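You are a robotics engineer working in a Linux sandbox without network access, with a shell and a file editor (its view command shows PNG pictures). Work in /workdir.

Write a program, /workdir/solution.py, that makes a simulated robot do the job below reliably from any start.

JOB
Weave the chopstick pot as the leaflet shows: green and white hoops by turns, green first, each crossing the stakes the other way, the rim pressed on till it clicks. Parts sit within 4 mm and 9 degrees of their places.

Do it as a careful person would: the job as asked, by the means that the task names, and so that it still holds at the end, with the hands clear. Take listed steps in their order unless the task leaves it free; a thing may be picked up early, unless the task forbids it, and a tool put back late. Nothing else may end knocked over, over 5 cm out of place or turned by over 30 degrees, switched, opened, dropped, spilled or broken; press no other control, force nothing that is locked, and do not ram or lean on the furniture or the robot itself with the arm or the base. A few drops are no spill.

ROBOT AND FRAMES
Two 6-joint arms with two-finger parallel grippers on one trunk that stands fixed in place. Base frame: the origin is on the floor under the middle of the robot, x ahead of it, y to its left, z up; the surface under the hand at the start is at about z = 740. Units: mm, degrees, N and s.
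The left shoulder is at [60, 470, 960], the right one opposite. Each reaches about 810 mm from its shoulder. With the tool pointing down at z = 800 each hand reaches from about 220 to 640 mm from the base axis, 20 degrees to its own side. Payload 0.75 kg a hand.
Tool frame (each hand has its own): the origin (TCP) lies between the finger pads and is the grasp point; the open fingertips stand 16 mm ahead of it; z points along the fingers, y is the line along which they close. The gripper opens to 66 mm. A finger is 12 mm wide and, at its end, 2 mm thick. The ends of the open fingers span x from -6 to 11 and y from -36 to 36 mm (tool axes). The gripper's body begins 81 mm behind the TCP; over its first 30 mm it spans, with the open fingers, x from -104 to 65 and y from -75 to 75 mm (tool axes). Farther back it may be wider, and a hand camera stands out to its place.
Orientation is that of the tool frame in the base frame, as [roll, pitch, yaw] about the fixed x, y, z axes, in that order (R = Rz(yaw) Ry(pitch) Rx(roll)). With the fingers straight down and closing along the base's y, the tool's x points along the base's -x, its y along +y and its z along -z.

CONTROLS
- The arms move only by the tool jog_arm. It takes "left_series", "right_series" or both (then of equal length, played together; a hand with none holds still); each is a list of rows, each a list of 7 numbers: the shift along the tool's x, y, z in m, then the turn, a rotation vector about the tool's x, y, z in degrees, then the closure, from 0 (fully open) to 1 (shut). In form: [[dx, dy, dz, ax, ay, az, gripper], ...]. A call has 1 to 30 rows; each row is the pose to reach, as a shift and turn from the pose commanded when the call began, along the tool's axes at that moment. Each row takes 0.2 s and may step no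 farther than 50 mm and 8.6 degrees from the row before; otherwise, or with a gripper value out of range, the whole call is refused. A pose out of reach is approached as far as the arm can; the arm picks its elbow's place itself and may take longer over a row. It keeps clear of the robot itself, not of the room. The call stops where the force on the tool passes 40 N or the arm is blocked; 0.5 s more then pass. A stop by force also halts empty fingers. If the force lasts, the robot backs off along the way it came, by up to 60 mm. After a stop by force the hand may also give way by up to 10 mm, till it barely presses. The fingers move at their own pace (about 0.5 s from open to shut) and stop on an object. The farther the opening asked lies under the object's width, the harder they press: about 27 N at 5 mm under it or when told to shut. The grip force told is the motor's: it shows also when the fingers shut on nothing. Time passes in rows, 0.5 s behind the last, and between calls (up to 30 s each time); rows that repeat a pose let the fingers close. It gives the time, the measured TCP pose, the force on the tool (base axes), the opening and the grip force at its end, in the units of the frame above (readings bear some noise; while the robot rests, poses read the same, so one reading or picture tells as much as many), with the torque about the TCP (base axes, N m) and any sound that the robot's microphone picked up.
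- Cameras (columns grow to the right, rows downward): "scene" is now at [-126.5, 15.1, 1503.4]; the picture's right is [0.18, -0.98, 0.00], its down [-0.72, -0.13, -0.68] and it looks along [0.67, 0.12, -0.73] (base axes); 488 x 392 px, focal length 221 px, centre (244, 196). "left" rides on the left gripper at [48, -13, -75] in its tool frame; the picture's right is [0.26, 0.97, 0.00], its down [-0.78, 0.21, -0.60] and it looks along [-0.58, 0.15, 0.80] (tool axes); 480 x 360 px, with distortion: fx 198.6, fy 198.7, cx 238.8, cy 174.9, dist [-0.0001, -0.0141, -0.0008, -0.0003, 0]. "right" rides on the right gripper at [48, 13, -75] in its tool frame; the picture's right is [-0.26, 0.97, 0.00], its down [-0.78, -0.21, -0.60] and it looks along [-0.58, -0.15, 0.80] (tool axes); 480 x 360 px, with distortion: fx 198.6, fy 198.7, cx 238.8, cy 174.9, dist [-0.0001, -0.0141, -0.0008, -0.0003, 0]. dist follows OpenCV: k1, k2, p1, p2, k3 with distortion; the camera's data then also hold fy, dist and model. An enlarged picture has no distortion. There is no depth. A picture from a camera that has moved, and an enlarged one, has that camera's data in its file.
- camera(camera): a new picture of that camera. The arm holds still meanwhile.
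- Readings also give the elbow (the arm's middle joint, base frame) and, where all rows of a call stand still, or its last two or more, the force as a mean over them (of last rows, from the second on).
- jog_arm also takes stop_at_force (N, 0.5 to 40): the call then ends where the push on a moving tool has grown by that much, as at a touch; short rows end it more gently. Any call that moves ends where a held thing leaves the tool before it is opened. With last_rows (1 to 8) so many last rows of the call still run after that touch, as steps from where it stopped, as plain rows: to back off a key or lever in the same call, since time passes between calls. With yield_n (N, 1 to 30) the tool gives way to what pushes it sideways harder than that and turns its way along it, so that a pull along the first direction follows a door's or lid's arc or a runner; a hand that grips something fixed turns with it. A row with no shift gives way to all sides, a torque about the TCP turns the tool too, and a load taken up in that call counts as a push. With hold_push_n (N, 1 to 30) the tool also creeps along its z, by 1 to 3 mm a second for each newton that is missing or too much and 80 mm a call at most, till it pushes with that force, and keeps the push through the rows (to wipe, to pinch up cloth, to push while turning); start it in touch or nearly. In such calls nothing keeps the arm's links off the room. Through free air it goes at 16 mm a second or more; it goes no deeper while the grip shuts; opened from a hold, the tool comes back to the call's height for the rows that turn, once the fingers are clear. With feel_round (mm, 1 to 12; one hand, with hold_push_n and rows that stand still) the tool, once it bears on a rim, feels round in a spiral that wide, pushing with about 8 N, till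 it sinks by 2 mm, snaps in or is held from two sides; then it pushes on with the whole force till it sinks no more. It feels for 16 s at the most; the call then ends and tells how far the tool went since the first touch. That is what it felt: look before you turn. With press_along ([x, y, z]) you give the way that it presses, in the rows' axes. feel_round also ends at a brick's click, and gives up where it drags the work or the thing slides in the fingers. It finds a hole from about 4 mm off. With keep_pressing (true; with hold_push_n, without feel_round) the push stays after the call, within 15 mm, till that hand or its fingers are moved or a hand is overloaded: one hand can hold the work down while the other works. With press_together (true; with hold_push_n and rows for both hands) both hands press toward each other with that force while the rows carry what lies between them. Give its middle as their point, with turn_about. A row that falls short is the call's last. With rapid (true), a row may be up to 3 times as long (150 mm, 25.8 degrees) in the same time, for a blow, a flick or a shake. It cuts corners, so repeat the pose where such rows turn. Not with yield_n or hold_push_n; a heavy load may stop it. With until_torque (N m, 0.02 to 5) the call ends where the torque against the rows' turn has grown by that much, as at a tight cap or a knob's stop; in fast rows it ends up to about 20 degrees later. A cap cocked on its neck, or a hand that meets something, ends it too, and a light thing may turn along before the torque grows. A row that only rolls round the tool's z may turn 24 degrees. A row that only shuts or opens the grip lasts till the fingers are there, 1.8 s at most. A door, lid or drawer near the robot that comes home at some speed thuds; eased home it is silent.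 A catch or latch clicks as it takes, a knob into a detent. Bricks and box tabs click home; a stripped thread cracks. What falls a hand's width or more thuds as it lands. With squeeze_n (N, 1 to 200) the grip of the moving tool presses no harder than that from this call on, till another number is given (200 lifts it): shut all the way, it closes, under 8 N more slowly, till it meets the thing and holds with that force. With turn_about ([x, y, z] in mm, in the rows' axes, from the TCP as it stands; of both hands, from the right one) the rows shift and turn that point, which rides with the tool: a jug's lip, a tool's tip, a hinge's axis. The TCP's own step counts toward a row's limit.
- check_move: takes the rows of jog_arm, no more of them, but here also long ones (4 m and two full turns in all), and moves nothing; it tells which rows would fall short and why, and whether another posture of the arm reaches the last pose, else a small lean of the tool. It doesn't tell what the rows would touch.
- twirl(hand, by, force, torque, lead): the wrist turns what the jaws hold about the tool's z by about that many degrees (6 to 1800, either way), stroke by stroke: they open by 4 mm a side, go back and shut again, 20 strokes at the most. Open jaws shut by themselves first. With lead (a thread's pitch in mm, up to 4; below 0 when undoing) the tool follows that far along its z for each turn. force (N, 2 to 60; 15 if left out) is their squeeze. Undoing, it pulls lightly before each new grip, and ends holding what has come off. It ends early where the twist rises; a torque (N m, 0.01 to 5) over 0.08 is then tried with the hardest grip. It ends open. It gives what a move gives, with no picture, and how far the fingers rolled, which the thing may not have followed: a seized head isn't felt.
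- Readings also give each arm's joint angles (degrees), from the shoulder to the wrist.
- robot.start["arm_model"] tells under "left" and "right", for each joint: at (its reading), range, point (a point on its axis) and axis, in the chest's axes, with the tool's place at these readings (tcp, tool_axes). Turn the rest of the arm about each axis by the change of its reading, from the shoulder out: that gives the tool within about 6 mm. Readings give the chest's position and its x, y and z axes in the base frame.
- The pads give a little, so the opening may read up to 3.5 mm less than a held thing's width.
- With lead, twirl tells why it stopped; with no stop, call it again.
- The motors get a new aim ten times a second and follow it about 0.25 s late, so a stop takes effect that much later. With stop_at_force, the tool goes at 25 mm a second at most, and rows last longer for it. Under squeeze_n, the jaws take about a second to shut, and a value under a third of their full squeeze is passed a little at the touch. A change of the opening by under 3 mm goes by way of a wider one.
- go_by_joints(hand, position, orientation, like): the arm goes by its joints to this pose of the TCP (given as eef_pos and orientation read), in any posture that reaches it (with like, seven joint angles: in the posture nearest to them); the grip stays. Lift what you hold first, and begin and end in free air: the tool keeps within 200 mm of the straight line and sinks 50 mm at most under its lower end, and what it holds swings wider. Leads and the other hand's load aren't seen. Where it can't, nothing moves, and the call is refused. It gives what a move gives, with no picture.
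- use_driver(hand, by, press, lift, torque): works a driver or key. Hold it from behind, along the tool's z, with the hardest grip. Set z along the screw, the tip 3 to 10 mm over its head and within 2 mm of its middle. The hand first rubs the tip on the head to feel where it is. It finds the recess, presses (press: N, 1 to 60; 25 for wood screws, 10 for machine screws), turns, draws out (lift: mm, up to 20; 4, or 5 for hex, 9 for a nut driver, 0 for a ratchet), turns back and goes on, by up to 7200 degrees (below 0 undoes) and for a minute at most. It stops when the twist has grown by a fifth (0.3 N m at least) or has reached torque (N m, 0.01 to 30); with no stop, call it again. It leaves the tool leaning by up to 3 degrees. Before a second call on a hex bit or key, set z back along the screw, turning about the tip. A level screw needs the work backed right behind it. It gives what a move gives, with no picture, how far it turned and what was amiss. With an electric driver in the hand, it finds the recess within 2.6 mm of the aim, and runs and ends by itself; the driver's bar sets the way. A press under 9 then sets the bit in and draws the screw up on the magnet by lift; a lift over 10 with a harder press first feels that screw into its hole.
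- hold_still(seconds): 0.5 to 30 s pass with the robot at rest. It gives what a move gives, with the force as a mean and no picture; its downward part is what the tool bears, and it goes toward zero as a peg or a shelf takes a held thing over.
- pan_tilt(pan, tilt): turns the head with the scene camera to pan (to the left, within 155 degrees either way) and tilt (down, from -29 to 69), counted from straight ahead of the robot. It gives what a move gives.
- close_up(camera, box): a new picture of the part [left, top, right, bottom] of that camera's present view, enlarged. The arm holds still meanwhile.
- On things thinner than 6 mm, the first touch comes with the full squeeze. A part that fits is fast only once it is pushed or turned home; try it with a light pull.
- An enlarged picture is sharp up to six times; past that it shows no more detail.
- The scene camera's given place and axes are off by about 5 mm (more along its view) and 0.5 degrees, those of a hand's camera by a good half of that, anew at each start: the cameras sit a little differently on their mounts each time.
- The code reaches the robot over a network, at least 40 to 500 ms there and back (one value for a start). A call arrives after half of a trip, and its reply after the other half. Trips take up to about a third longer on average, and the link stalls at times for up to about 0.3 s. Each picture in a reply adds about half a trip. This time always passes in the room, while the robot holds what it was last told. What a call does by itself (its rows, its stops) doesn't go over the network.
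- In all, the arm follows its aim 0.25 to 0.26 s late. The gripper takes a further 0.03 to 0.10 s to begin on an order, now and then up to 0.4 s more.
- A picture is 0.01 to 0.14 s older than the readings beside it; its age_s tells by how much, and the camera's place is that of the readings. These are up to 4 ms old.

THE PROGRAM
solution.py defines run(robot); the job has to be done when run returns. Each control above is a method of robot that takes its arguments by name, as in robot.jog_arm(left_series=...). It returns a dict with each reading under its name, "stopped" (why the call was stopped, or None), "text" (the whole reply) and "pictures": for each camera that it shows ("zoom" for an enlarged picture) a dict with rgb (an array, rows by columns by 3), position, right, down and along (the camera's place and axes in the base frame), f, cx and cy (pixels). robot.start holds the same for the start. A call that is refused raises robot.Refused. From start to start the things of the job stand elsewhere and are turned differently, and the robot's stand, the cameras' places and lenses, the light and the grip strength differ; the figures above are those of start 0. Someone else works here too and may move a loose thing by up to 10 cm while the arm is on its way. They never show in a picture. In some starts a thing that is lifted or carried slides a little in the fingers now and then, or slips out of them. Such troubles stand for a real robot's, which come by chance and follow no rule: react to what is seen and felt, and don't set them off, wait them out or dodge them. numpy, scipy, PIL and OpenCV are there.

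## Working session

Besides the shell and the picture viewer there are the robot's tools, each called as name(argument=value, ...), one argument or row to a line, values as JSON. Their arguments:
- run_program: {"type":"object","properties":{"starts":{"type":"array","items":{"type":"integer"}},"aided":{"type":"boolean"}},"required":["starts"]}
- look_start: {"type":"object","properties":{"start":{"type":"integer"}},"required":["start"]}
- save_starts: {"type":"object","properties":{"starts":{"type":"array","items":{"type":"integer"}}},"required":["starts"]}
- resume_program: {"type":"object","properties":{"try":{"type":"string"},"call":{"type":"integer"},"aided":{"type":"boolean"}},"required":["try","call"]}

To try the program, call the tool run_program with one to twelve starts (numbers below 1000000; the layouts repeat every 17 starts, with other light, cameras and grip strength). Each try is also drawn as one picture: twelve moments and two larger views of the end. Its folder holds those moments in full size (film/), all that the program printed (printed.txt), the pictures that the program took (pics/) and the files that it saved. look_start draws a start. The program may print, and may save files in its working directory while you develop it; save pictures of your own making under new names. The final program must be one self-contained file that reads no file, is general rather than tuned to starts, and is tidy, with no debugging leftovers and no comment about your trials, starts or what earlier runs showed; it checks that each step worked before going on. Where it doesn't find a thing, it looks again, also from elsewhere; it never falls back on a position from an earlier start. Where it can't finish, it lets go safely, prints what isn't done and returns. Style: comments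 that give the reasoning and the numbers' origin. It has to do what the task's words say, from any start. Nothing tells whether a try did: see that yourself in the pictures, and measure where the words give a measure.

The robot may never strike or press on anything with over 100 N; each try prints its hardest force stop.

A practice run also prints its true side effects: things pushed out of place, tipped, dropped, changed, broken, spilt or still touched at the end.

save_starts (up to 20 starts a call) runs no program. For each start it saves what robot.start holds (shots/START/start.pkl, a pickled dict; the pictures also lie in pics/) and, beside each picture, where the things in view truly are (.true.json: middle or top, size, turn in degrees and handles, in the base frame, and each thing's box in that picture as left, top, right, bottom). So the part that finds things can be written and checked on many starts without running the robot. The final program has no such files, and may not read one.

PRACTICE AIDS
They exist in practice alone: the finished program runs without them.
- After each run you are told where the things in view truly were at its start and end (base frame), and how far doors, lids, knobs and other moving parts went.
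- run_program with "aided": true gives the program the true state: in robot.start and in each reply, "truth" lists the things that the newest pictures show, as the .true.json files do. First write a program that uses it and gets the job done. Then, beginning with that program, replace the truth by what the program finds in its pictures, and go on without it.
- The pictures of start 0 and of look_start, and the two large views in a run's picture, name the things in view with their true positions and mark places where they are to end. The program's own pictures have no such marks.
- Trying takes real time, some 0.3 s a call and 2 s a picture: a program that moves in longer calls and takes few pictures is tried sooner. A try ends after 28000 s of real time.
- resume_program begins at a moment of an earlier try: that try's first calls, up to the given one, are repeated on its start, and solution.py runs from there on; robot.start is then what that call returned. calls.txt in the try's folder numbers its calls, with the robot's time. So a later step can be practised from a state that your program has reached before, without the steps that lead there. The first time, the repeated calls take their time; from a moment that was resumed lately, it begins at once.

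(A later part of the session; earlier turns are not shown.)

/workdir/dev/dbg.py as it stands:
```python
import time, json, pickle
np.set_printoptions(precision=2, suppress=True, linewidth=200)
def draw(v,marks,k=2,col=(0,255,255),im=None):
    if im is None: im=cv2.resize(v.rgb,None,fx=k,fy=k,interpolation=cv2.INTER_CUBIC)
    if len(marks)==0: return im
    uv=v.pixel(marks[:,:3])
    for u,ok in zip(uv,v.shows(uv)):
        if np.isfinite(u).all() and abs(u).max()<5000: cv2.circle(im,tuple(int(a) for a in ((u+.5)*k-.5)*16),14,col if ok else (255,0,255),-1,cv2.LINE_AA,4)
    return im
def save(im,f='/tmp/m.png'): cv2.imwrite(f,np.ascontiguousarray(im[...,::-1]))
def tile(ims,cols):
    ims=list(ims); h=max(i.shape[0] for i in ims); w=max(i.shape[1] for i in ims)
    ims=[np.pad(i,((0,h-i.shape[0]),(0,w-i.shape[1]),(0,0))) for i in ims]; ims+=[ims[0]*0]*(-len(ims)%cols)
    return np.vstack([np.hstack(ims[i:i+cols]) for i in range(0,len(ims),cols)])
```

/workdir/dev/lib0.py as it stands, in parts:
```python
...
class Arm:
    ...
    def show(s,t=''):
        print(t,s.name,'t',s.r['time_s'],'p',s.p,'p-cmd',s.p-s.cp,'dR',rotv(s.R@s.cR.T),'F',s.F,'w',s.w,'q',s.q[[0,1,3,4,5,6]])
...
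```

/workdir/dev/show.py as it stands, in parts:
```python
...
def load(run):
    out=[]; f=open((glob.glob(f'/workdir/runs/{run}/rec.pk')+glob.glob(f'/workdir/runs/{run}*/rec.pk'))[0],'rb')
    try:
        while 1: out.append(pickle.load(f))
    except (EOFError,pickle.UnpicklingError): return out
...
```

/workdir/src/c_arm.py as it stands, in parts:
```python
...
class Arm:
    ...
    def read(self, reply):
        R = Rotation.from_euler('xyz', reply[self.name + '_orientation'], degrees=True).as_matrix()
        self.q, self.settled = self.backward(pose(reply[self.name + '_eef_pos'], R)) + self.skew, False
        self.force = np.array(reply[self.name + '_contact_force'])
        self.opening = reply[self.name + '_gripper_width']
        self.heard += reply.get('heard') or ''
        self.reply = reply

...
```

```bash
cd /workdir && ls runs/022_start15/ && tail -60 runs/022_start15/log.txt | cut -c1-220 && cat runs/022_start15/printed.txt | tail -20
```

```text
calls.txt
cp
film
film.png
log.txt
pics
printed.txt
rec.pk
solution.py
 764  1444      poised [0.67 0.62] 15.01
 764  1444    poised [-0.46 -1.38 15.   -1.27  1.17  0.41]
 765  1447    down [ 0.26 -0.34 -4.08  0.05 -0.27  0.43] [-4.8  3.   1.4]
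 766  1447     see left foot [389.41 128.18 768.14  -1.55  -0.02  36.03] moved [-0.33 -0.42  0.12 -1.02  0.13  0.14] 0.54 [-1.17 -0.11 -0.01 -3.32 -0.09  1.47]
 767  1447     held rim [ 0.04 -0.02 -0.15  0.64  0.18  5.78] 0.87 12.1
 767  1447    seen [-1.37 -1.37 -4.72  1.03 -1.07  6.06] -5.69 -3.74
 767  1447    deep [-1.37 -1.37 -4.72  1.03 -1.07  6.06] [-4.8  3.   1.4]
 772  1456 --- step
 774  1459   rim [-1.72  0.15 -2.3   0.79  2.46 -4.08] 0.74
 775  1462       trim [ 0.49 -0.65] 1.11 [ 0.01 -0.12 -0.04 -0.06 -0.17  0.16]
 776  1464   touch [-0.78 -0.03  1.48  0.02 -0.33  0.22] [ 2.4 -1.9  7.6] 
 777  1466   press 8 1 [-0.6   0.03  1.94  0.22 -0.24  0.12] [-1.3 -0.7 10.8] 
 780  1469   rim [-2.67 -0.73 -0.4  -0.36 -0.41  4.  ] 0.79
 781  1472       trim [0.51 0.53] -0.65 [ 0.1   0.32 -0.4  -0.03  0.47  0.01]
 782  1474   touch [-0.63 -0.61  3.19 -0.11 -0.21  0.04] [ 6.2 -6.5  7.8] 
 783  1476   press 8 -1 [-0.85 -0.81  3.87 -0.02 -0.31  0.03] [-0.4 -0.6 11.6] 
 784  1478   !! left None ['heard: snap'] {'heard': 'snap'}
 786  1479   rim [-4.78  2.35 -1.42 -1.11  2.08  3.41] 0.7
 787  1482       trim [0.21 0.09] -1.15 [ 0.06  0.13  0.02 -0.07 -0.05 -0.06]
 788  1483   touch [-0.25 -0.77  0.38 -0.07 -0.3   0.15] [ 3.7 -2.4  9.6] snap
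 789  1486   press 14 1 [-0.19 -0.97  0.66  0.03 -0.41  0.14] [10.3 -9.9 20.6] snap
 792  1489   rim [-5.61  1.8   0.44 -0.8   0.42 -0.  ] 0.78
 793  1491       trim [-0.14  1.05] -0.29 [ 0.09  0.06 -0.05 -0.04  0.28  0.12]
 794  1493   touch [-0.04 -0.26  1.21  0.   -0.1  -0.01] [ 3.8 -2.1  7.6] snap
 795  1495   press 14 -1 [ 0.23 -0.54  2.39  0.1   0.01 -0.11] [-2.   3.5 13.9] snap
 798  1498   rim [-4.89  1.56 -2.3  -0.23  3.07 -4.03] 0.8
 799  1501       trim [ 0.02 -0.48] 0.7 [-0.06 -0.1   0.03  0.04 -0.13 -0.02]
 800  1503   touch [-0.2   0.15 -0.32  0.02 -0.52  0.13] [ 2.2 -1.8 11.4] snap
 801  1505   press 22 1 [ 0.18  0.18 -0.08  0.32 -0.73  0.11] [-0.1  0.6 21.7] snap
 804  1508   rim [-5.46  1.55  0.27 -0.94  0.61  0.  ] 0.75
 805  1510       trim [-0.54  0.1 ] -0.32 [-0.02  0.15 -0.19 -0.04  0.33  0.11]
 806  1512   touch [-1.04 -0.09  2.14  0.01  0.09  0.11] [ 7.7 -7.  11.3] snap
 807  1514   press 22 -1 [-0.94 -0.23  2.48  0.31  0.08  0.1 ] [ 4.7 -3.8 24.1] snap
 810  1518   rim [-5.12  1.83 -2.15 -0.2   2.93  4.22] 0.73
 811  1520       trim [0.73 0.47] -2.32 [ 0.13  0.24  0.07 -0.07 -0.14  0.31]
 812  1523       trim [-0.02 -1.19] 3.24 [-0.12 -0.24 -0.26  0.04  0.1  -0.06]
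 813  1525       trim [1.12 0.59] -0.34 [ 0.13  0.07 -0.05  0.03 -0.03  0.09]
 814  1527       trim [-0.2   0.13] -0.44 [-0.02 -0.03  0.14  0.04 -0.11  0.02]
 815  1529   touch [-0.51 -0.32 -0.45 -0.06 -0.2   0.06] [ 4.2 -3.7 13. ] snap
 816  1531   !! left stopped in row 7 (left hand): the force on the tool passed its limit at 40 N (the readings are from after the stop); the commanded pose is now the measured one ['stops so far: 1, the hardest at 40 N'
 816  1531   press 30 1 [-0.18 -0.53 -0.39  0.14 -0.2  -0.14] [-3.3  3.7  0.1] snap
 817  1532   !! left None ['stops so far: 1, the hardest at 40 N'] {}
 818  1534   !! left None ['stops so far: 1, the hardest at 40 N'] {}
 819  1534   rim [-5.56  1.8   0.2  -0.8   0.76 -0.  ] 0.78
 820  1536   !! left None ['stops so far: 1, the hardest at 40 N'] {}
 820  1536       trim [-0.31 -1.24] 7.0 [-0.12 -0.57 -0.41 -0.02  0.31 -0.39]
 821  1539   !! left None ['stops so far: 1, the hardest at 40 N'] {}
 821  1539       trim [0.23 0.03] 5.19 [-0.01 -0.5  -0.17  0.08  0.17  0.18]
 822  1541   !! left None ['stops so far: 1, the hardest at 40 N'] {}
 822  1541       trim [-0.28 -0.43] 1.53 [-0.05 -0.16 -0.03 -0.02  0.01 -0.24]
 823  1543   !! left None ['stops so far: 1, the hardest at 40 N'] {}
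 823  1543   touch [-1.07 -0.4   1.97  0.   -0.09 -0.11] [ 3.6 -3.   8.9] snap
 824  1545   !! left None ['stops so far: 1, the hardest at 40 N'] {}
 824  1545   press 30 -1 [-0.95 -0.68  2.33  0.2  -0.09 -0.31] [ 5.2 -1.1 28.3] snap
 825  1547   !! left None ['stops so far: 1, the hardest at 40 N'] {}
 826  1552   !! left None ['stops so far: 1, the hardest at 40 N'] {}
 828  1555   !! left None ['stops so far: 1, the hardest at 40 N'] {}
 830  1557   !! left None ['stops so far: 1, the hardest at 40 N'] {}
 831  1558 rise left [ 0.03  0.29  0.63 -0.27 -0.14  0.23]
 832  1563   !! left None ['stops so far: 1, the hardest at 40 N'] {}
Trying again: the green hoop is not where it was.
Trying again: the white hoop does not go over the stakes.
The pot is woven, and its rim has clicked.
calls 832 time 1562.8
```

```bash
cd /workdir && cat > /tmp/t.py <<'E'
exec(open('/workdir/dev/show.py').read().split("if __name__")[0])
R=load('022_start15')
for d in R[-40:]:
    if 'truth' in d:
        tr=d['truth']
        out=[]
        for t in tr:
            if 'rim' in t.get('name','') : out.append({k:v for k,v in t.items() if k not in ('box',)})
        print(d['call'],d['tag'],len(tr),out)
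print([t['name'] for t in R[-1]['truth']] if 'truth' in R[-1] else None)
E
python3 /tmp/t.py | cut -c1-400 | tail -40
```

```text
766 see 16 []
767 held 16 []
770 after 16 []
772 woven 16 []
772 truth 16 []
774 rim 16 []
780 rim 16 []
786 rim 16 []
792 rim 16 []
798 rim 16 []
804 rim 16 []
810 rim 16 []
819 rim 16 []
827 woven 16 []
829 woven 16 []
None
```

```bash
cd /workdir && cat > /tmp/t.py <<'E'
exec(open('/workdir/dev/show.py').read().split("if __name__")[0])
R=load('022_start15')
d=[d for d in R if d['call']==827][0]
for t in d['truth']: print(t)
E
python3 /tmp/t.py | cut -c1-260; python3 dev/show.py 022_start15 'c>=770' 4 1 0
```

```text
{'name': 'wooden pot foot', 'centre': [405.0, 142.0, 753.0], 'size': [100.0, 100.0, 26.0], 'yaw': 174.0, 'tilt': 0, 'foot_top_z': [740.0, 766.0]}
{'name': 'bamboo stake', 'centre': [428.0, 113.0, 819.0], 'size': [3.0, 11.0, 151.0], 'yaw': -51.0, 'tilt': 1, 'foot_top_z': [744.0, 895.0]}
{'name': 'bamboo stake', 'centre': [442.0, 139.0, 819.0], 'size': [3.0, 11.0, 151.0], 'yaw': 174.0, 'tilt': 0, 'foot_top_z': [744.0, 895.0]}
{'name': 'bamboo stake', 'centre': [401.0, 105.0, 819.0], 'size': [3.0, 11.0, 151.0], 'yaw': -96.0, 'tilt': 0, 'foot_top_z': [744.0, 895.0]}
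{'name': 'bamboo stake', 'centre': [434.0, 166.0, 819.0], 'size': [3.0, 11.0, 151.0], 'yaw': -141.0, 'tilt': 0, 'foot_top_z': [744.0, 895.0]}
{'name': 'bamboo stake', 'centre': [375.0, 118.0, 819.0], 'size': [3.0, 11.0, 151.0], 'yaw': -141.0, 'tilt': 0, 'foot_top_z': [744.0, 895.0]}
{'name': 'bamboo stake', 'centre': [408.0, 180.0, 819.0], 'size': [3.0, 11.0, 151.0], 'yaw': -96.0, 'tilt': 0, 'foot_top_z': [744.0, 895.0]}
{'name': 'bamboo stake', 'centre': [367.0, 146.0, 819.0], 'size': [3.0, 11.0, 151.0], 'yaw': 174.0, 'tilt': 0, 'foot_top_z': [744.0, 895.0]}
{'name': 'bamboo stake', 'centre': [380.0, 172.0, 819.0], 'size': [3.0, 11.0, 151.0], 'yaw': 129.0, 'tilt': 0, 'foot_top_z': [744.0, 895.0]}
{'name': 'strap hoop', 'centre': [403.0, 144.0, 863.0], 'size': [84.0, 84.0, 15.0], 'yaw': -51.0, 'tilt': 0, 'foot_top_z': [856.0, 871.0]}
{'name': 'strap hoop', 'centre': [404.0, 143.0, 788.0], 'size': [84.0, 84.0, 15.0], 'yaw': 84.0, 'tilt': 0, 'foot_top_z': [781.0, 796.0]}
{'name': 'strap hoop', 'centre': [404.0, 144.0, 803.0], 'size': [84.0, 84.0, 15.0], 'yaw': 129.0, 'tilt': 0, 'foot_top_z': [796.0, 811.0]}
{'name': 'strap hoop', 'centre': [403.0, 144.0, 848.0], 'size': [84.0, 84.0, 15.0], 'yaw': 84.0, 'tilt': 0, 'foot_top_z': [841.0, 856.0]}
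{'name': 'strap hoop', 'centre': [405.0, 143.0, 773.0], 'size': [84.0, 84.0, 15.0], 'yaw': 131.0, 'tilt': 0, 'foot_top_z': [766.0, 781.0]}
{'name': 'strap hoop', 'centre': [404.0, 144.0, 818.0], 'size': [84.0, 84.0, 15.0], 'yaw': -6.0, 'tilt': 0, 'foot_top_z': [811.0, 826.0]}
{'name': 'strap hoop', 'centre': [403.0, 144.0, 833.0], 'size': [84.0, 84.0, 15.0], 'yaw': -51.0, 'tilt': 0, 'foot_top_z': [826.0, 841.0]}
38Traceback (most recent call last):
  File "/workdir/dev/show.py", line 35, in <module>
    save(tile([pic(d,float(a[1] or 1),a[2]!='0') for d in ds[:16]],int(a[0] or 4)))
               ~~~^^^^^^^^^^^^^^^^^^^^^^^^^^^^^^
  File "/workdir/dev/show.py", line 25, in pic
    v=mk(d); im=cv2.resize(v.rgb,None,fx=k,fy=k,interpolation=cv2.INTER_CUBIC); T=d.get('T')
  File "/workdir/dev/show.py", line 13, in mk
    R=d['pose'][:3,:3]; rgb=d['rgb'] if 'rgb' in d else cv2.imdecode(d['png'],-1)
      ~^^^^^^^^
KeyError: 'pose'
```

View /tmp/m.png

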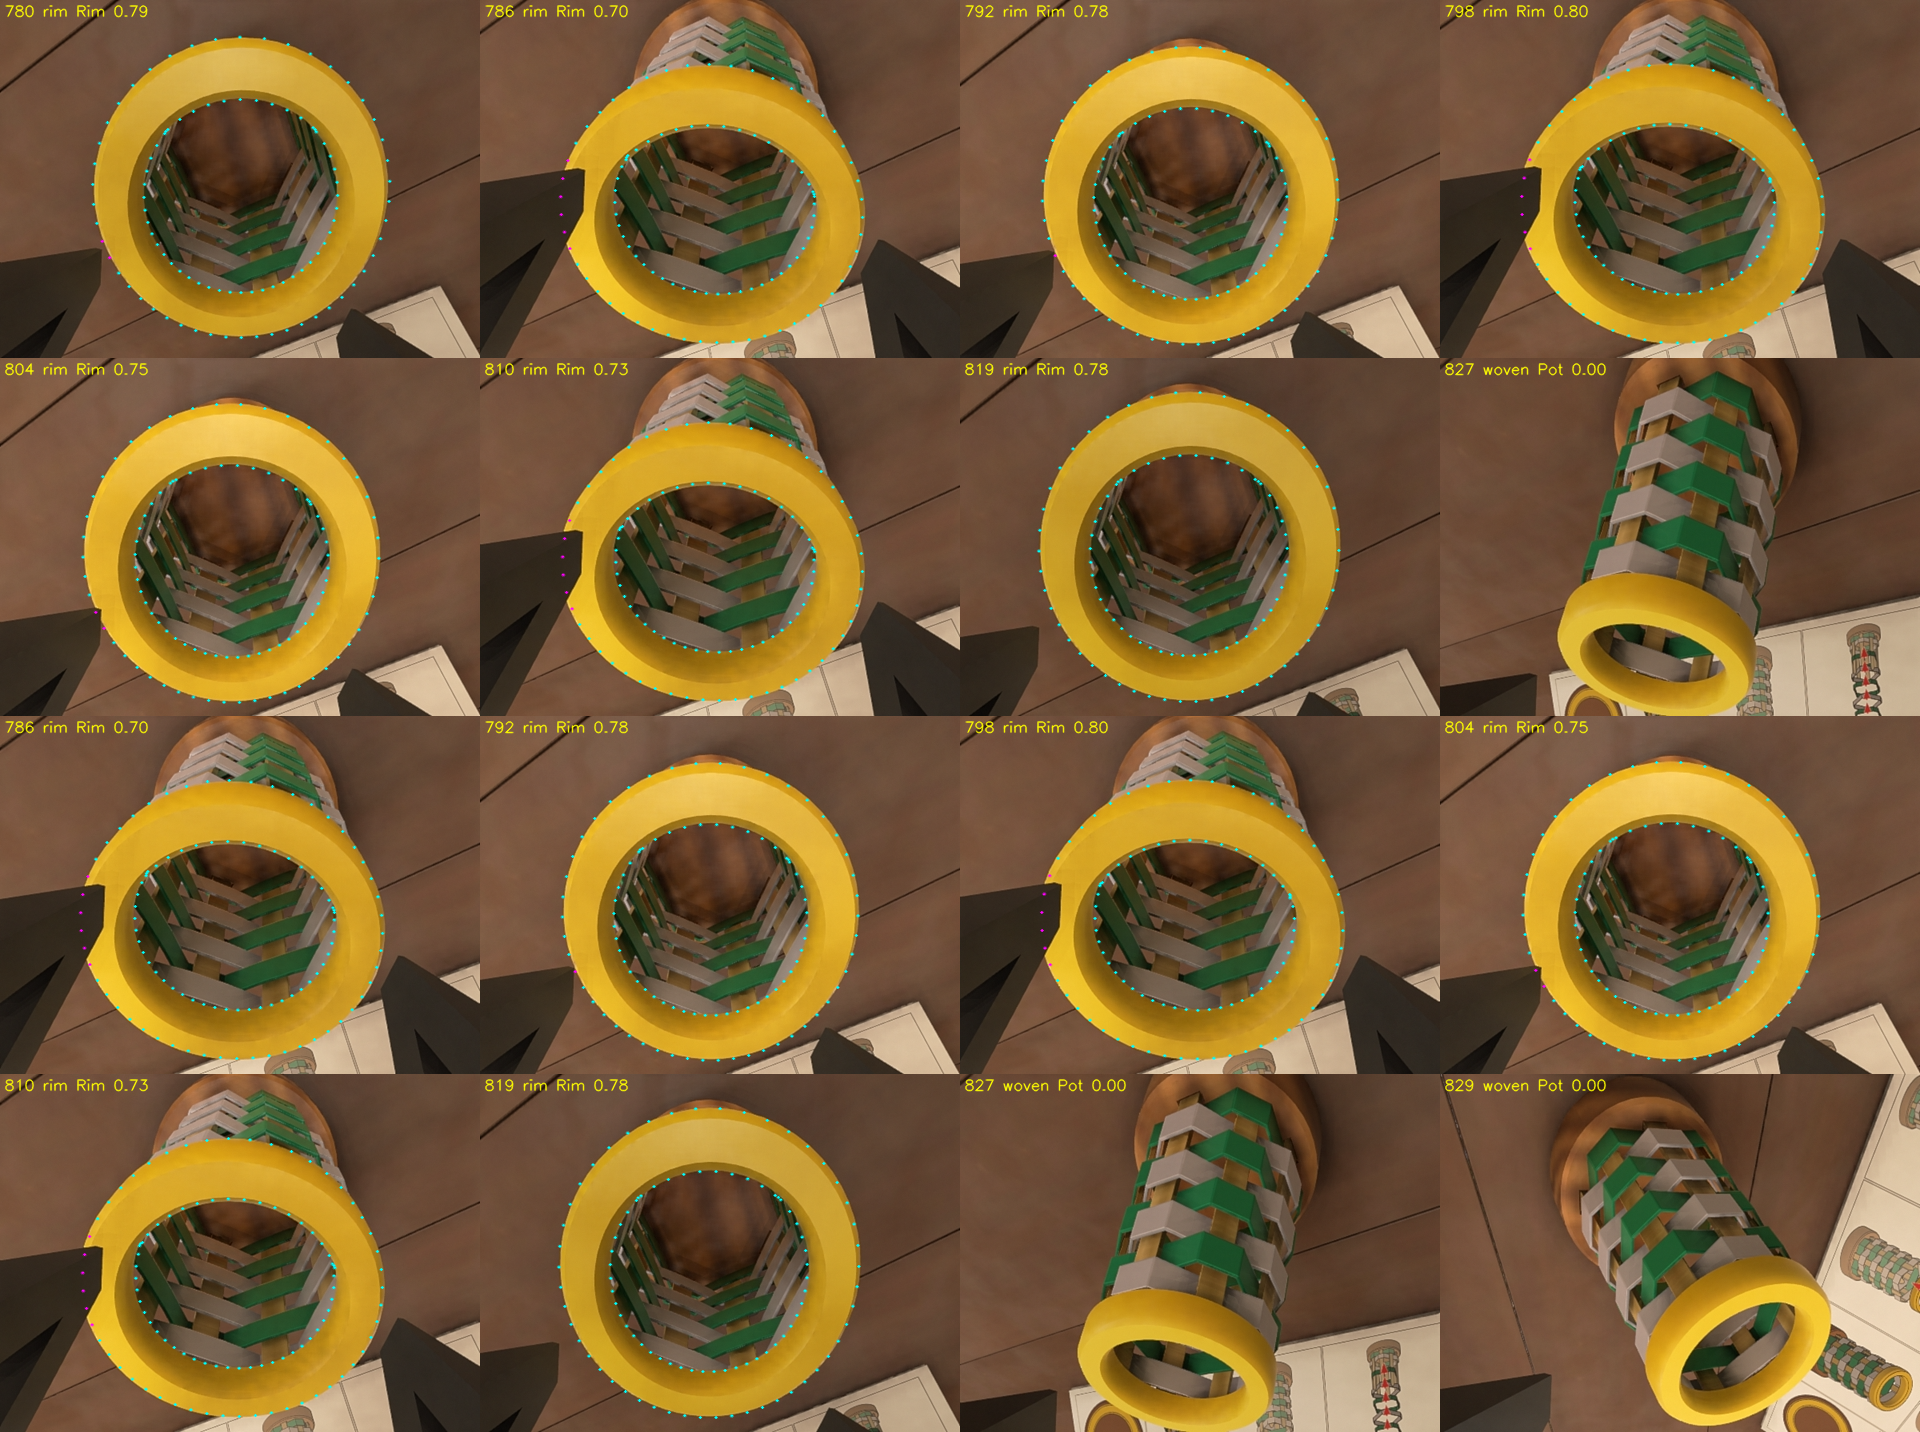

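View /workdir/runs/022_start15/film.png

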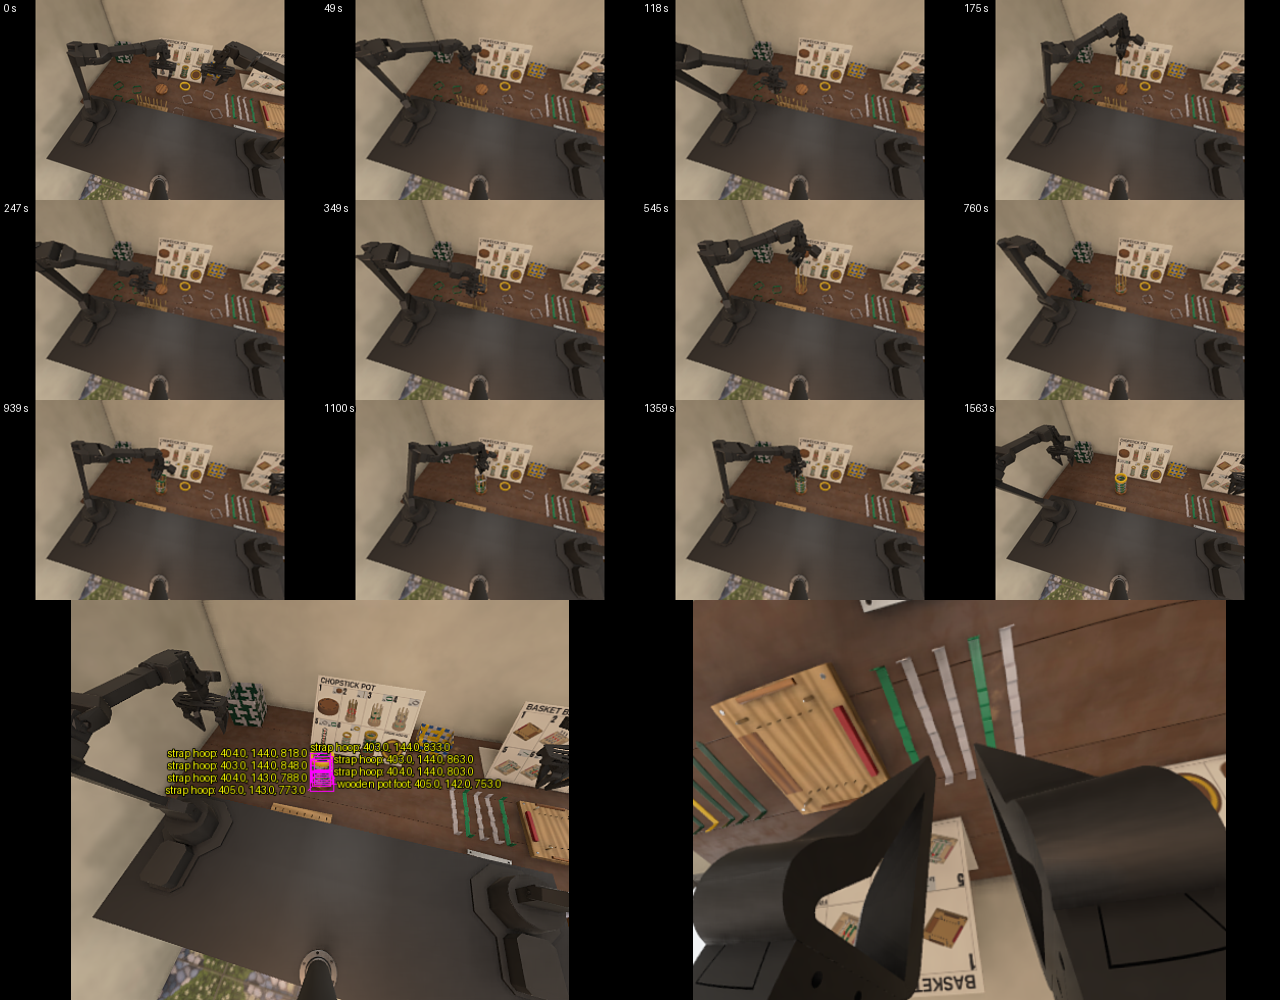

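```bash
cd /workdir && ls dev shots | head -70 && cat dev/plan_test.py && cat /tmp/ed.py
```

```text
dev:
arm1.py
bundle.py
dbg.py
e1.py
e10.py
e11.py
e2.py
e3.py
e4.py
e5.py
e6.py
e7.py
e8.py
e9.py
find_test.py
fingers.py
layouts.py
lib0.py
montage.py
moves.py
pecks.py
plan_test.py
rec.py
show.py
slides.py
tail.py
vis0.py

shots:
0
1
10
11
12
13
14
15
16
2
3
4
5
6
7
8
9
exec(open('/workdir/dev/show.py').read().split("if __name__")[0])
import pickle
sys.path.insert(0,'/workdir/dev'); from layouts import things
class Fake: pass
def setup(s,seed=0):
    rng=np.random.default_rng(seed+s*100); r=Fake(); r.start=pickle.load(open(f'/workdir/shots/{s}/start.pkl','rb'))
    J=Job(r); th=things(s); st=np.array([t['centre'] for t in th if 'stake' in t['name']])
    f=[t for t in th if 'foot' in t['name']][0]; J.pot.pose=level(f['centre'],766,f['yaw']+rng.uniform(0,45))
    J.rack.pose=level(st.mean(0),770,heading(st[-1]-st[0]))
    hs=sorted([t for t in th if 'hoop' in t['name']],key=lambda t:-t['centre'][1])
    for i,t in enumerate(hs):
        h=(Green if i<4 else White)(); h.pose=level(t['centre'],h.top,rng.uniform(0,90)); J.rings.append(h)
    mid=np.mean([t['centre'][:2] for t in hs[4:]],0)
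    for K in (White,Rim):
        while 1:
            p=mid+rng.uniform([-20,-200],[200,100])
            if all(t.room(p)>62 for t in J.things) and norm(p-J.right.shoulder[:2])<640: break
        h=K(); h.pose=level(p,h.top,rng.uniform(0,90)); J.rings.append(h)
    J.chart(); return J
def simulate(s,seed=0):
    t0=time.time(); J=setup(s,seed); out=[]; L=J.left
    def take_ring(ring,arm,G,hold,ferrying=False):
        J.rings.remove(ring); lean='%d/%d'%(round(180-tilt(hold)),round(180-tilt(G)))
        if ferrying:
            c,T=J.best_place(arm,ring,hold); ring.pose=T; J.rings.append(ring); out.append(f'{ring.name[0]}{arm.name[0].upper()}{lean}>{L.distance(T):.0f}')
        else:
            n=len(J.pot.rings); c=min(J.strain(arm,J.pot.pose@level((0,0),143,t)@inv(hold),10,J.solids(J.pot),lift=25) for t in range(45*n,45*n+360,max(ring.period,30)))
            J.pot.rings.append(ring); out.append(f'[{ring.name[0]}{lean}]' if c<40 else f'[{ring.name[0]}{lean}:{c:.0f}]')
    J.take_ring=take_ring
    try:
        while L.distance(J.pot.pose)>NEAR_ENOUGH:
            t=time.time(); goal,T,bl=J.plan_drag(); J.corridor=J.pot.pose[:2,3].copy(),goal
            if bl: J.take_ring(*cheapest(J.ferries(bl[0]),'move')); continue
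            out.append(f'drag{norm(goal-J.pot.pose[:2,3]):.0f}/{180-tilt(T):.0f}({time.time()-t:.1f}s)'); J.pot.pose[:2,3]=goal; J.corridor=None
        out.append('pot%.0f'%L.distance(J.pot.pose))
        while J.rack.filled:
            k,G,o=J.best_stake(); c,j,turn=J.best_slot(inv(G),o); J.rack.filled.remove(k); J.pot.filled.add(j)
            out.append(f'{j}'+('w' if o>10 else '')+(f'/{180-tilt(G):.0f}' if tilt(G)<179 else ''))
        for i in range(30):
            if len(J.pot.rings)==9: break
            J.take_next_ring()
    except Trouble as e: out.append('FAIL '+str(e))
    print(s,' '.join(out).replace('0/0',''),'%.0fs'%(time.time()-t0),flush=True)
if __name__=='__main__':
    for s in (eval(sys.argv[1]) if len(sys.argv)>1 else range(17)): simulate(s,int(sys.argv[2]) if len(sys.argv)>2 else 0)
def sub(f,a,b,n=1):
    s=open(f).read(); assert s.count(a)>=1,(f,a); assert n!=1 or s.count(a)==1,(f,a,s.count(a)); open(f,'w').write(s.replace(a,b))
def between(f,a,b,new):
    s=open(f).read(); i=s.index(a); j=s.index(b,i) if b else len(s); open(f,'w').write(s[:i]+new+s[j:])
A='/workdir/src/c_arm.py'; B='/workdir/src/b_view.py'; D='/workdir/src/d_parts.py'; E='/workdir/src/e_job.py'; G='/workdir/src/a_geom.py'
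```

```bash
cd /workdir && for s in 3 5 7 8; do echo == $s; grep -n "take rim" runs/022_start$s/log.txt | head -1; grep -E "rim|TROUBLE" runs/022_start$s/log.txt | cut -c1-170 | head -32; done
```

```text
== 3
548: 619  1379 take rim right True lean 30.0 [ 44.1   65.24  54.5  -13.42  33.98  26.41]
  40   116     see left rim [510.88  -4.78 757.5    0.85   0.13   0.06] moved False 0.89 [-1.89  1.29 -1.16 -2.2   1.15  1.57]
  55   170       trim [-0.38  0.73] -0.07 [ 0.09 -0.    0.02 -0.09  0.18  0.09]
  65   193       trim [ 0.17 -0.21] -1.23 [ 0.    0.21 -0.12 -0.02  0.06  0.11]
  80   221       trim [ 0.32 -0.25] -0.17 [ 0.07  0.05 -0.04 -0.12 -0.05  0.05]
  90   244       trim [-1.36 -0.77] -2.99 [-0.21 -0.07  0.71  0.08 -0.48  0.05]
  91   246       trim [ 0.59 -0.27] -0.4 [-0.08  0.23 -0.32  0.14  0.17 -0.1 ]
  93   250       trim [ 2.04 -0.78] 0.26 [-0.01  0.42 -0.78  0.11  0.31 -0.05]
  94   252       trim [ 0.77 -1.22] 1.28 [-0.08  0.18 -0.56  0.02  0.27  0.1 ]
  95   255       trim [1.18 0.89] -0.61 [ 0.18  0.04  0.05 -0.04 -0.12  0.05]
  96   257       trim [ 1.12 -0.35] 0.98 [ 0.08  0.05 -0.28 -0.06  0.06  0.06]
  97   260       trim [-0.71  0.47] -1.3 [-0.02  0.29 -0.25  0.03  0.36 -0.05]
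 112   289       trim [-0.62 -0.17] -0.01 [-0.07 -0.05  0.07 -0.03 -0.03 -0.41]
 122   310       trim [0.57 0.17] -0.67 [-0.03 -0.13  0.36  0.13 -0.36 -0.16]
 124   313       trim [0.07 3.02] -1.41 [ 0.15 -0.07  0.39  0.18 -0.03  0.1 ]
 125   316       trim [-2.39  1.39] -0.96 [ 0.02 -0.03  0.25 -0.1   0.24  0.04]
 126   318       trim [-0.41  0.56] -1.18 [ 0.05  0.12  0.03 -0.04  0.09  0.05]
 141   345       trim [-0.61 -0.41] 1.28 [-0.08 -0.21  0.04 -0.05 -0.06  0.06]
 151   366       trim [-0.14 -0.66] -0.63 [-0.15  0.1  -0.04  0.1   0.   -0.  ]
 153   369       trim [ 0.73 -0.41] -0.9 [-0.05  0.24 -0.22  0.08  0.06 -0.04]
 154   372       trim [0.11 0.49] 0.91 [ 0.03 -0.17  0.11  0.04 -0.06  0.14]
 169   398       trim [ 0.33 -0.1 ] 0.64 [ 0.06  0.04 -0.19 -0.06  0.2  -0.04]
 179   418       trim [-1.37 -0.4 ] 0.04 [-0.12  0.02 -0.04 -0.04  0.18 -0.01]
 180   421       trim [1.33 0.66] 0.11 [ 0.12  0.05 -0.1   0.06  0.    0.09]
 181   424       trim [0.8  0.84] -0.27 [ 0.17  0.06 -0.04 -0.04  0.03  0.17]
 182   426       trim [-0.71  0.8 ] -0.48 [-0.03 -0.15  0.35  0.07 -0.14 -0.17]
 183   428       trim [-0.46 -0.91] -2.17 [-0.1   0.43 -0.28 -0.02  0.22 -0.3 ]
 185   432       trim [ 0.45 -0.71] -0.07 [ 0.02 -0.06  0.12 -0.08 -0.24  0.39]
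 186   434       trim [0.25 0.  ] -0.19 [-0.09  0.19 -0.28  0.16  0.23 -0.38]
 201   461       trim [0.85 0.17] -0.35 [ 0.08 -0.03  0.12  0.05 -0.22  0.27]
 211   481       trim [ 0.79 -1.7 ] 0.45 [-0.06  0.19 -0.39 -0.11  0.12 -0.09]
 212   484       trim [-0.31  0.29] -1.36 [-0.    0.02  0.24  0.01 -0.15 -0.08]
 214   487       trim [-0.8   0.42] 0.08 [-0.02 -0.14  0.22  0.01 -0.04 -0.28]
== 5
  30    76     see left rim [609.72 -37.09 757.97   1.16  -1.35  -4.07] moved False 0.69 [-0.11  0.66 -0.79  1.37 -0.9  -0.62]
  55   163       trim [ 1.2  -0.13] -0.51 [-0.05  0.26 -0.39  0.14  0.18  0.16]
  56   165       trim [ 0.05 -0.07] -0.42 [-0.01  0.07 -0.05  0.02  0.05 -0.14]
  73   209       trim [-0.95 -0.12] -3.14 [-0.04  0.22  0.14  0.01  0.08  0.16]
  74   211       trim [-0.05  0.13] -0.31 [-0.    0.16 -0.31  0.12  0.36 -0.18]
  85   240       trim [-0.15 -1.35] -0.79 [-0.08  0.27 -0.28 -0.15  0.17 -0.08]
  86   242       trim [0.09 0.17] -0.87 [ 0.03  0.11 -0.01 -0.01  0.02 -0.11]
  96   261       trim [ 0.85 -0.07] -2.91 [ 0.01  0.37 -0.11  0.03 -0.05 -0.01]
  97   263       trim [ 0.28 -0.48] -1.78 [ 0.01  0.02  0.31 -0.08 -0.31  0.01]
 106   273       trim [-1.45 -0.19] 2.46 [-0.19 -0.51  0.45  0.17 -0.13 -0.29]
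 107   275       trim [-0.35  0.49] 0.01 [ 0.04  0.04 -0.07 -0.02  0.15 -0.14]
 122   300       trim [-0.39 -0.47] 2.05 [-0.08 -0.2  -0.07  0.01  0.1   0.  ]
 123   303       trim [1.16 1.82] 1.14 [ 0.27 -0.13 -0.01 -0.05  0.05  0.26]
 124   305       trim [-0.17  0.88] 0.04 [ 0.04 -0.06  0.08  0.06  0.07  0.11]
 134   323       trim [ 0.3  -0.86] -3.29 [-0.08  0.41 -0.09  0.02 -0.03 -0.18]
 135   325       trim [ 0.41 -0.75] -1.89 [ 0.03  0.48 -0.49 -0.12  0.29 -0.06]
 136   328       trim [1.79 0.51] -0.36 [ 0.07  0.22 -0.31  0.11  0.04 -0.05]
 137   330       trim [-2.7  -0.65] 0.75 [-0.16 -0.39  0.54 -0.04 -0.08 -0.26]
 138   332       trim [-0.5  -0.42] 1.33 [-0.04  0.09 -0.42 -0.04  0.41 -0.03]
 147   342       trim [-1.11  0.08] -0.33 [ 0.02  0.04 -0.01 -0.11  0.18  0.27]
 148   345       trim [1.15 0.53] 0.41 [ 0.07 -0.11  0.12  0.05 -0.22 -0.09]
 149   347       trim [0.72 0.25] 1.31 [ 0.12 -0.13 -0.01 -0.09 -0.07  0.07]
 150   349       trim [-0.28  0.77] 1.7 [ 0.03 -0.18 -0.01  0.04  0.12 -0.04]
 151   352       trim [0.52 1.61] -1.53 [ 0.16  0.18 -0.02  0.03  0.06  0.09]
 153   355       trim [ 0.56 -1.29] -1.48 [-0.05  0.43 -0.48 -0.08  0.22  0.13]
 154   358       trim [-0.24 -0.49] -0.67 [-0.06  0.11 -0.07 -0.01  0.06  0.12]
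 170   382       trim [ 0.77 -0.63] 1.28 [-0.01  0.13 -0.47  0.03  0.27 -0.13]
 180   402       trim [-0.97 -0.07] -3.02 [-0.12  0.06  0.47  0.11 -0.23 -0.05]
 181   404       trim [ 0.47 -0.53] -0.33 [-0.05  0.27 -0.42  0.03  0.24 -0.09]
 182   406       trim [0.19 0.19] -0.73 [ 0.06  0.03  0.1  -0.05 -0.09  0.04]
 197   432       trim [ 0.01 -0.13] -0.34 [-0.06  0.3  -0.45  0.12  0.46  0.03]
 207   451       trim [-0.14  1.07] 1.65 [ 0.05 -0.3   0.19  0.08 -0.07  0.14]
== 7
  30    79     see left rim [554.99  17.59 764.31   1.58   1.52   0.29] moved False 0.86 [ 0.21  0.86 -1.01 -0.77  2.66 -0.77]
  53   154       trim [ 0.25 -0.09] -0.44 [ 0.06  0.12 -0.04 -0.07 -0.    0.1 ]
  64   176       trim [0.31 0.61] -1.72 [ 0.06  0.42 -0.45  0.01  0.36  0.14]
  66   179       trim [ 1.82 -0.51] -4.84 [ 0.13  0.52 -0.04 -0.06 -0.24  0.2 ]
  67   182       trim [ 0.05 -0.11] 1.43 [ 0.06  0.22 -0.67 -0.1   0.48  0.04]
  83   211       trim [ 0.43 -0.46] 0.54 [-0.15  0.02 -0.14  0.22  0.04 -0.4 ]
  93   231       trim [-0.88  0.15] -0.3 [-0.03  0.35 -0.59 -0.04  0.57 -0.05]
  94   233       trim [-1.27  0.11] 0.4 [-0.01  0.01 -0.1  -0.12  0.24 -0.12]
  95   236       trim [0.24 1.21] -0.13 [ 0.07 -0.13  0.26  0.05 -0.07 -0.15]
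  96   238       trim [-0.05  0.33] 0.57 [ 0.02 -0.1   0.08  0.   -0.    0.01]
  98   241       trim [-0.09 -1.18] -1.26 [-0.17  0.13  0.01  0.13 -0.13 -0.32]
  99   244       trim [-1.92  0.02] 1.07 [-0.11 -0.16  0.08 -0.05  0.17 -0.25]
 100   246       trim [ 1.78 -0.74] 0.42 [ 0.01  0.14 -0.33  0.1  -0.03  0.08]
 101   248       trim [-0.11 -0.13] -0.65 [-0.04  0.03  0.07  0.03 -0.05 -0.07]
 116   275       trim [ 0.54 -0.17] 1.7 [ 0.   -0.23 -0.07  0.07 -0.03  0.09]
 126   295       trim [0.11 0.05] -2.13 [ 0.04  0.35 -0.22 -0.04  0.17 -0.03]
 127   297       trim [0.85 0.14] -0.57 [ 0.06  0.13 -0.13  0.02  0.02 -0.02]
 128   300       trim [-0.48 -0.87] 0.33 [-0.09 -0.03 -0.01 -0.03 -0.02 -0.27]
 129   302       trim [-0.17  0.41] 1.54 [ 0.01  0.01 -0.31  0.01  0.32  0.03]
 144   328       trim [-0.22 -0.1 ] 0.49 [ 0.08 -0.17  0.12 -0.22 -0.15  0.36]
 154   347       trim [1.14 0.93] -1.78 [ 0.01  0.5  -0.54  0.23  0.44 -0.  ]
 155   350       trim [0.27 0.93] -0.7 [ 0.04  0.17 -0.16  0.08  0.23 -0.05]
 156   352       trim [-0.56 -0.3 ] -1.89 [-0.06  0.15  0.1  -0.02 -0.05 -0.13]
 158   355       trim [-0.63  0.76] -1.64 [-0.05  0.14  0.06  0.09  0.12 -0.14]
 159   357       trim [-0.55  0.26] 0.81 [-0.03 -0.15  0.12  0.    0.01 -0.19]
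 174   383       trim [ 0.58 -0.87] 0.51 [ 0.03  0.04 -0.16 -0.1  -0.05  0.18]
 184   403       trim [-0.25  0.23] -0.87 [-0.04  0.23 -0.23  0.06  0.26 -0.08]
 199   427       trim [ 0.04 -0.15] -1.08 [ 0.    0.16 -0.01 -0.02 -0.03 -0.02]
 209   447       trim [0.23 0.79] -0.71 [-0.01  0.05  0.06  0.13  0.03  0.11]
 210   450       trim [-0.54 -0.2 ] -0.83 [-0.03 -0.08  0.3  -0.04 -0.22 -0.07]
 225   475       trim [0.23 0.32] 0.2 [ 0.07 -0.   -0.04 -0.04  0.08  0.15]
 235   493       trim [-0.41 -0.16] -0.67 [-0.03  0.19 -0.18 -0.03  0.21 -0.18]
== 8
646: 728  1488 take rim right True lean 22.0 [43.53 64.71 53.21 -6.87 38.8  16.21]
  43   120     see right rim [492.53 -24.15 759.59  -1.83  -0.15   3.76] moved False 0.87 [-0.03  1.39 -0.12  1.35  0.77 -3.39]
  53   145       trim [-0.03  0.86] -0.03 [ 0.18  0.06 -0.05 -0.06  0.23  0.26]
  64   168       trim [ 0.52 -0.83] -2.3 [ 0.04  0.43 -0.28 -0.09  0.1   0.24]
  65   170       trim [-0.69  0.17] -2.62 [-0.11  0.2   0.19  0.11 -0.06  0.04]
  66   173       trim [-0.17  0.02] -0.22 [ 0.01  0.04 -0.02 -0.02  0.05  0.1 ]
  68   176       trim [ 1.65 -2.23] 0.56 [-0.08  0.04 -0.17  0.05 -0.29  0.06]
  69   178       trim [0.4  0.56] -0.72 [ 0.04  0.09 -0.01  0.07  0.03  0.16]
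  71   182       trim [ 0.6  -0.19] 0.21 [-0.03  0.12 -0.23  0.1   0.12 -0.07]
  87   212       trim [0.79 0.49] 0.83 [ 0.22 -0.12 -0.06 -0.03  0.05  0.2 ]
  97   232       trim [-0.44 -0.41] -1.43 [-0.03  0.11  0.1  -0.07 -0.08 -0.06]
  99   235       trim [-3.22  0.33] -1.97 [-0.18  0.29 -0.1  -0.1   0.5  -0.23]
 100   237       trim [-2.    0.45] -0.5 [-0.05 -0.19  0.43 -0.12 -0.09  0.1 ]
 101   239       trim [-0.12  0.  ] -0.73 [ 0.    0.08  0.01 -0.03  0.01  0.04]
 116   265       trim [-0.06 -0.39] 0.57 [-0.03 -0.05 -0.07 -0.03  0.02 -0.22]
 126   285       trim [ 0.61 -0.51] -2.06 [-0.02  0.44 -0.33  0.03  0.17  0.14]
 127   288       trim [-0.1   1.24] -1.46 [0.08 0.12 0.1  0.04 0.06 0.24]
 128   290       trim [-0.07  0.42] -0.58 [-0.02  0.09 -0.03  0.08  0.09  0.14]
 130   293       trim [2.06 0.96] -0.48 [ 0.09  0.04  0.04  0.23 -0.18 -0.05]
 131   296       trim [-0.03  0.85] -0.54 [0.07 0.01 0.09 0.01 0.02 0.1 ]
 132   298       trim [0.65 0.27] 0.03 [-0.05  0.08 -0.14  0.19  0.08  0.03]
 133   300       trim [ 1.   -0.29] 2.13 [ 0.03 -0.05 -0.33  0.04  0.16 -0.14]
 134   303       trim [ 0.05 -0.54] -1.04 [-0.05  0.2  -0.13  0.01  0.06 -0.12]
 149   329       trim [0.39 0.03] 0.63 [ 0.11 -0.17  0.06 -0.07 -0.14  0.17]
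 159   348       trim [ 0.05 -0.24] -1.37 [ 0.07  0.23 -0.09 -0.12  0.06  0.07]
 161   351       trim [-0.61  0.53] -0.75 [-0.19  0.13 -0.06  0.25  0.2  -0.22]
 162   353       trim [-1.42  0.34] -0.81 [-0.12  0.07  0.06  0.02  0.15 -0.17]
 163   356       trim [-0.56 -0.41] 0.37 [-0.09  0.03 -0.12  0.01  0.14 -0.03]
 178   381       trim [-0.3   0.06] -1.02 [-0.02  0.08  0.12 -0.04 -0.11 -0.24]
 188   400       trim [ 1.21 -0.54] -0.05 [ 0.04  0.13 -0.19  0.01 -0.02  0.31]
 189   402       trim [ 0.21 -0.25] 0.05 [ 0.    0.08 -0.13 -0.01  0.08 -0.02]
 204   427       trim [ 0.   -1.01] -0.76 [-0.08  0.21 -0.12  0.02 -0.08 -0.18]
 214   446       trim [0.58 0.4 ] 0.73 [ 0.16 -0.15  0.09 -0.09 -0.08  0.17]
```

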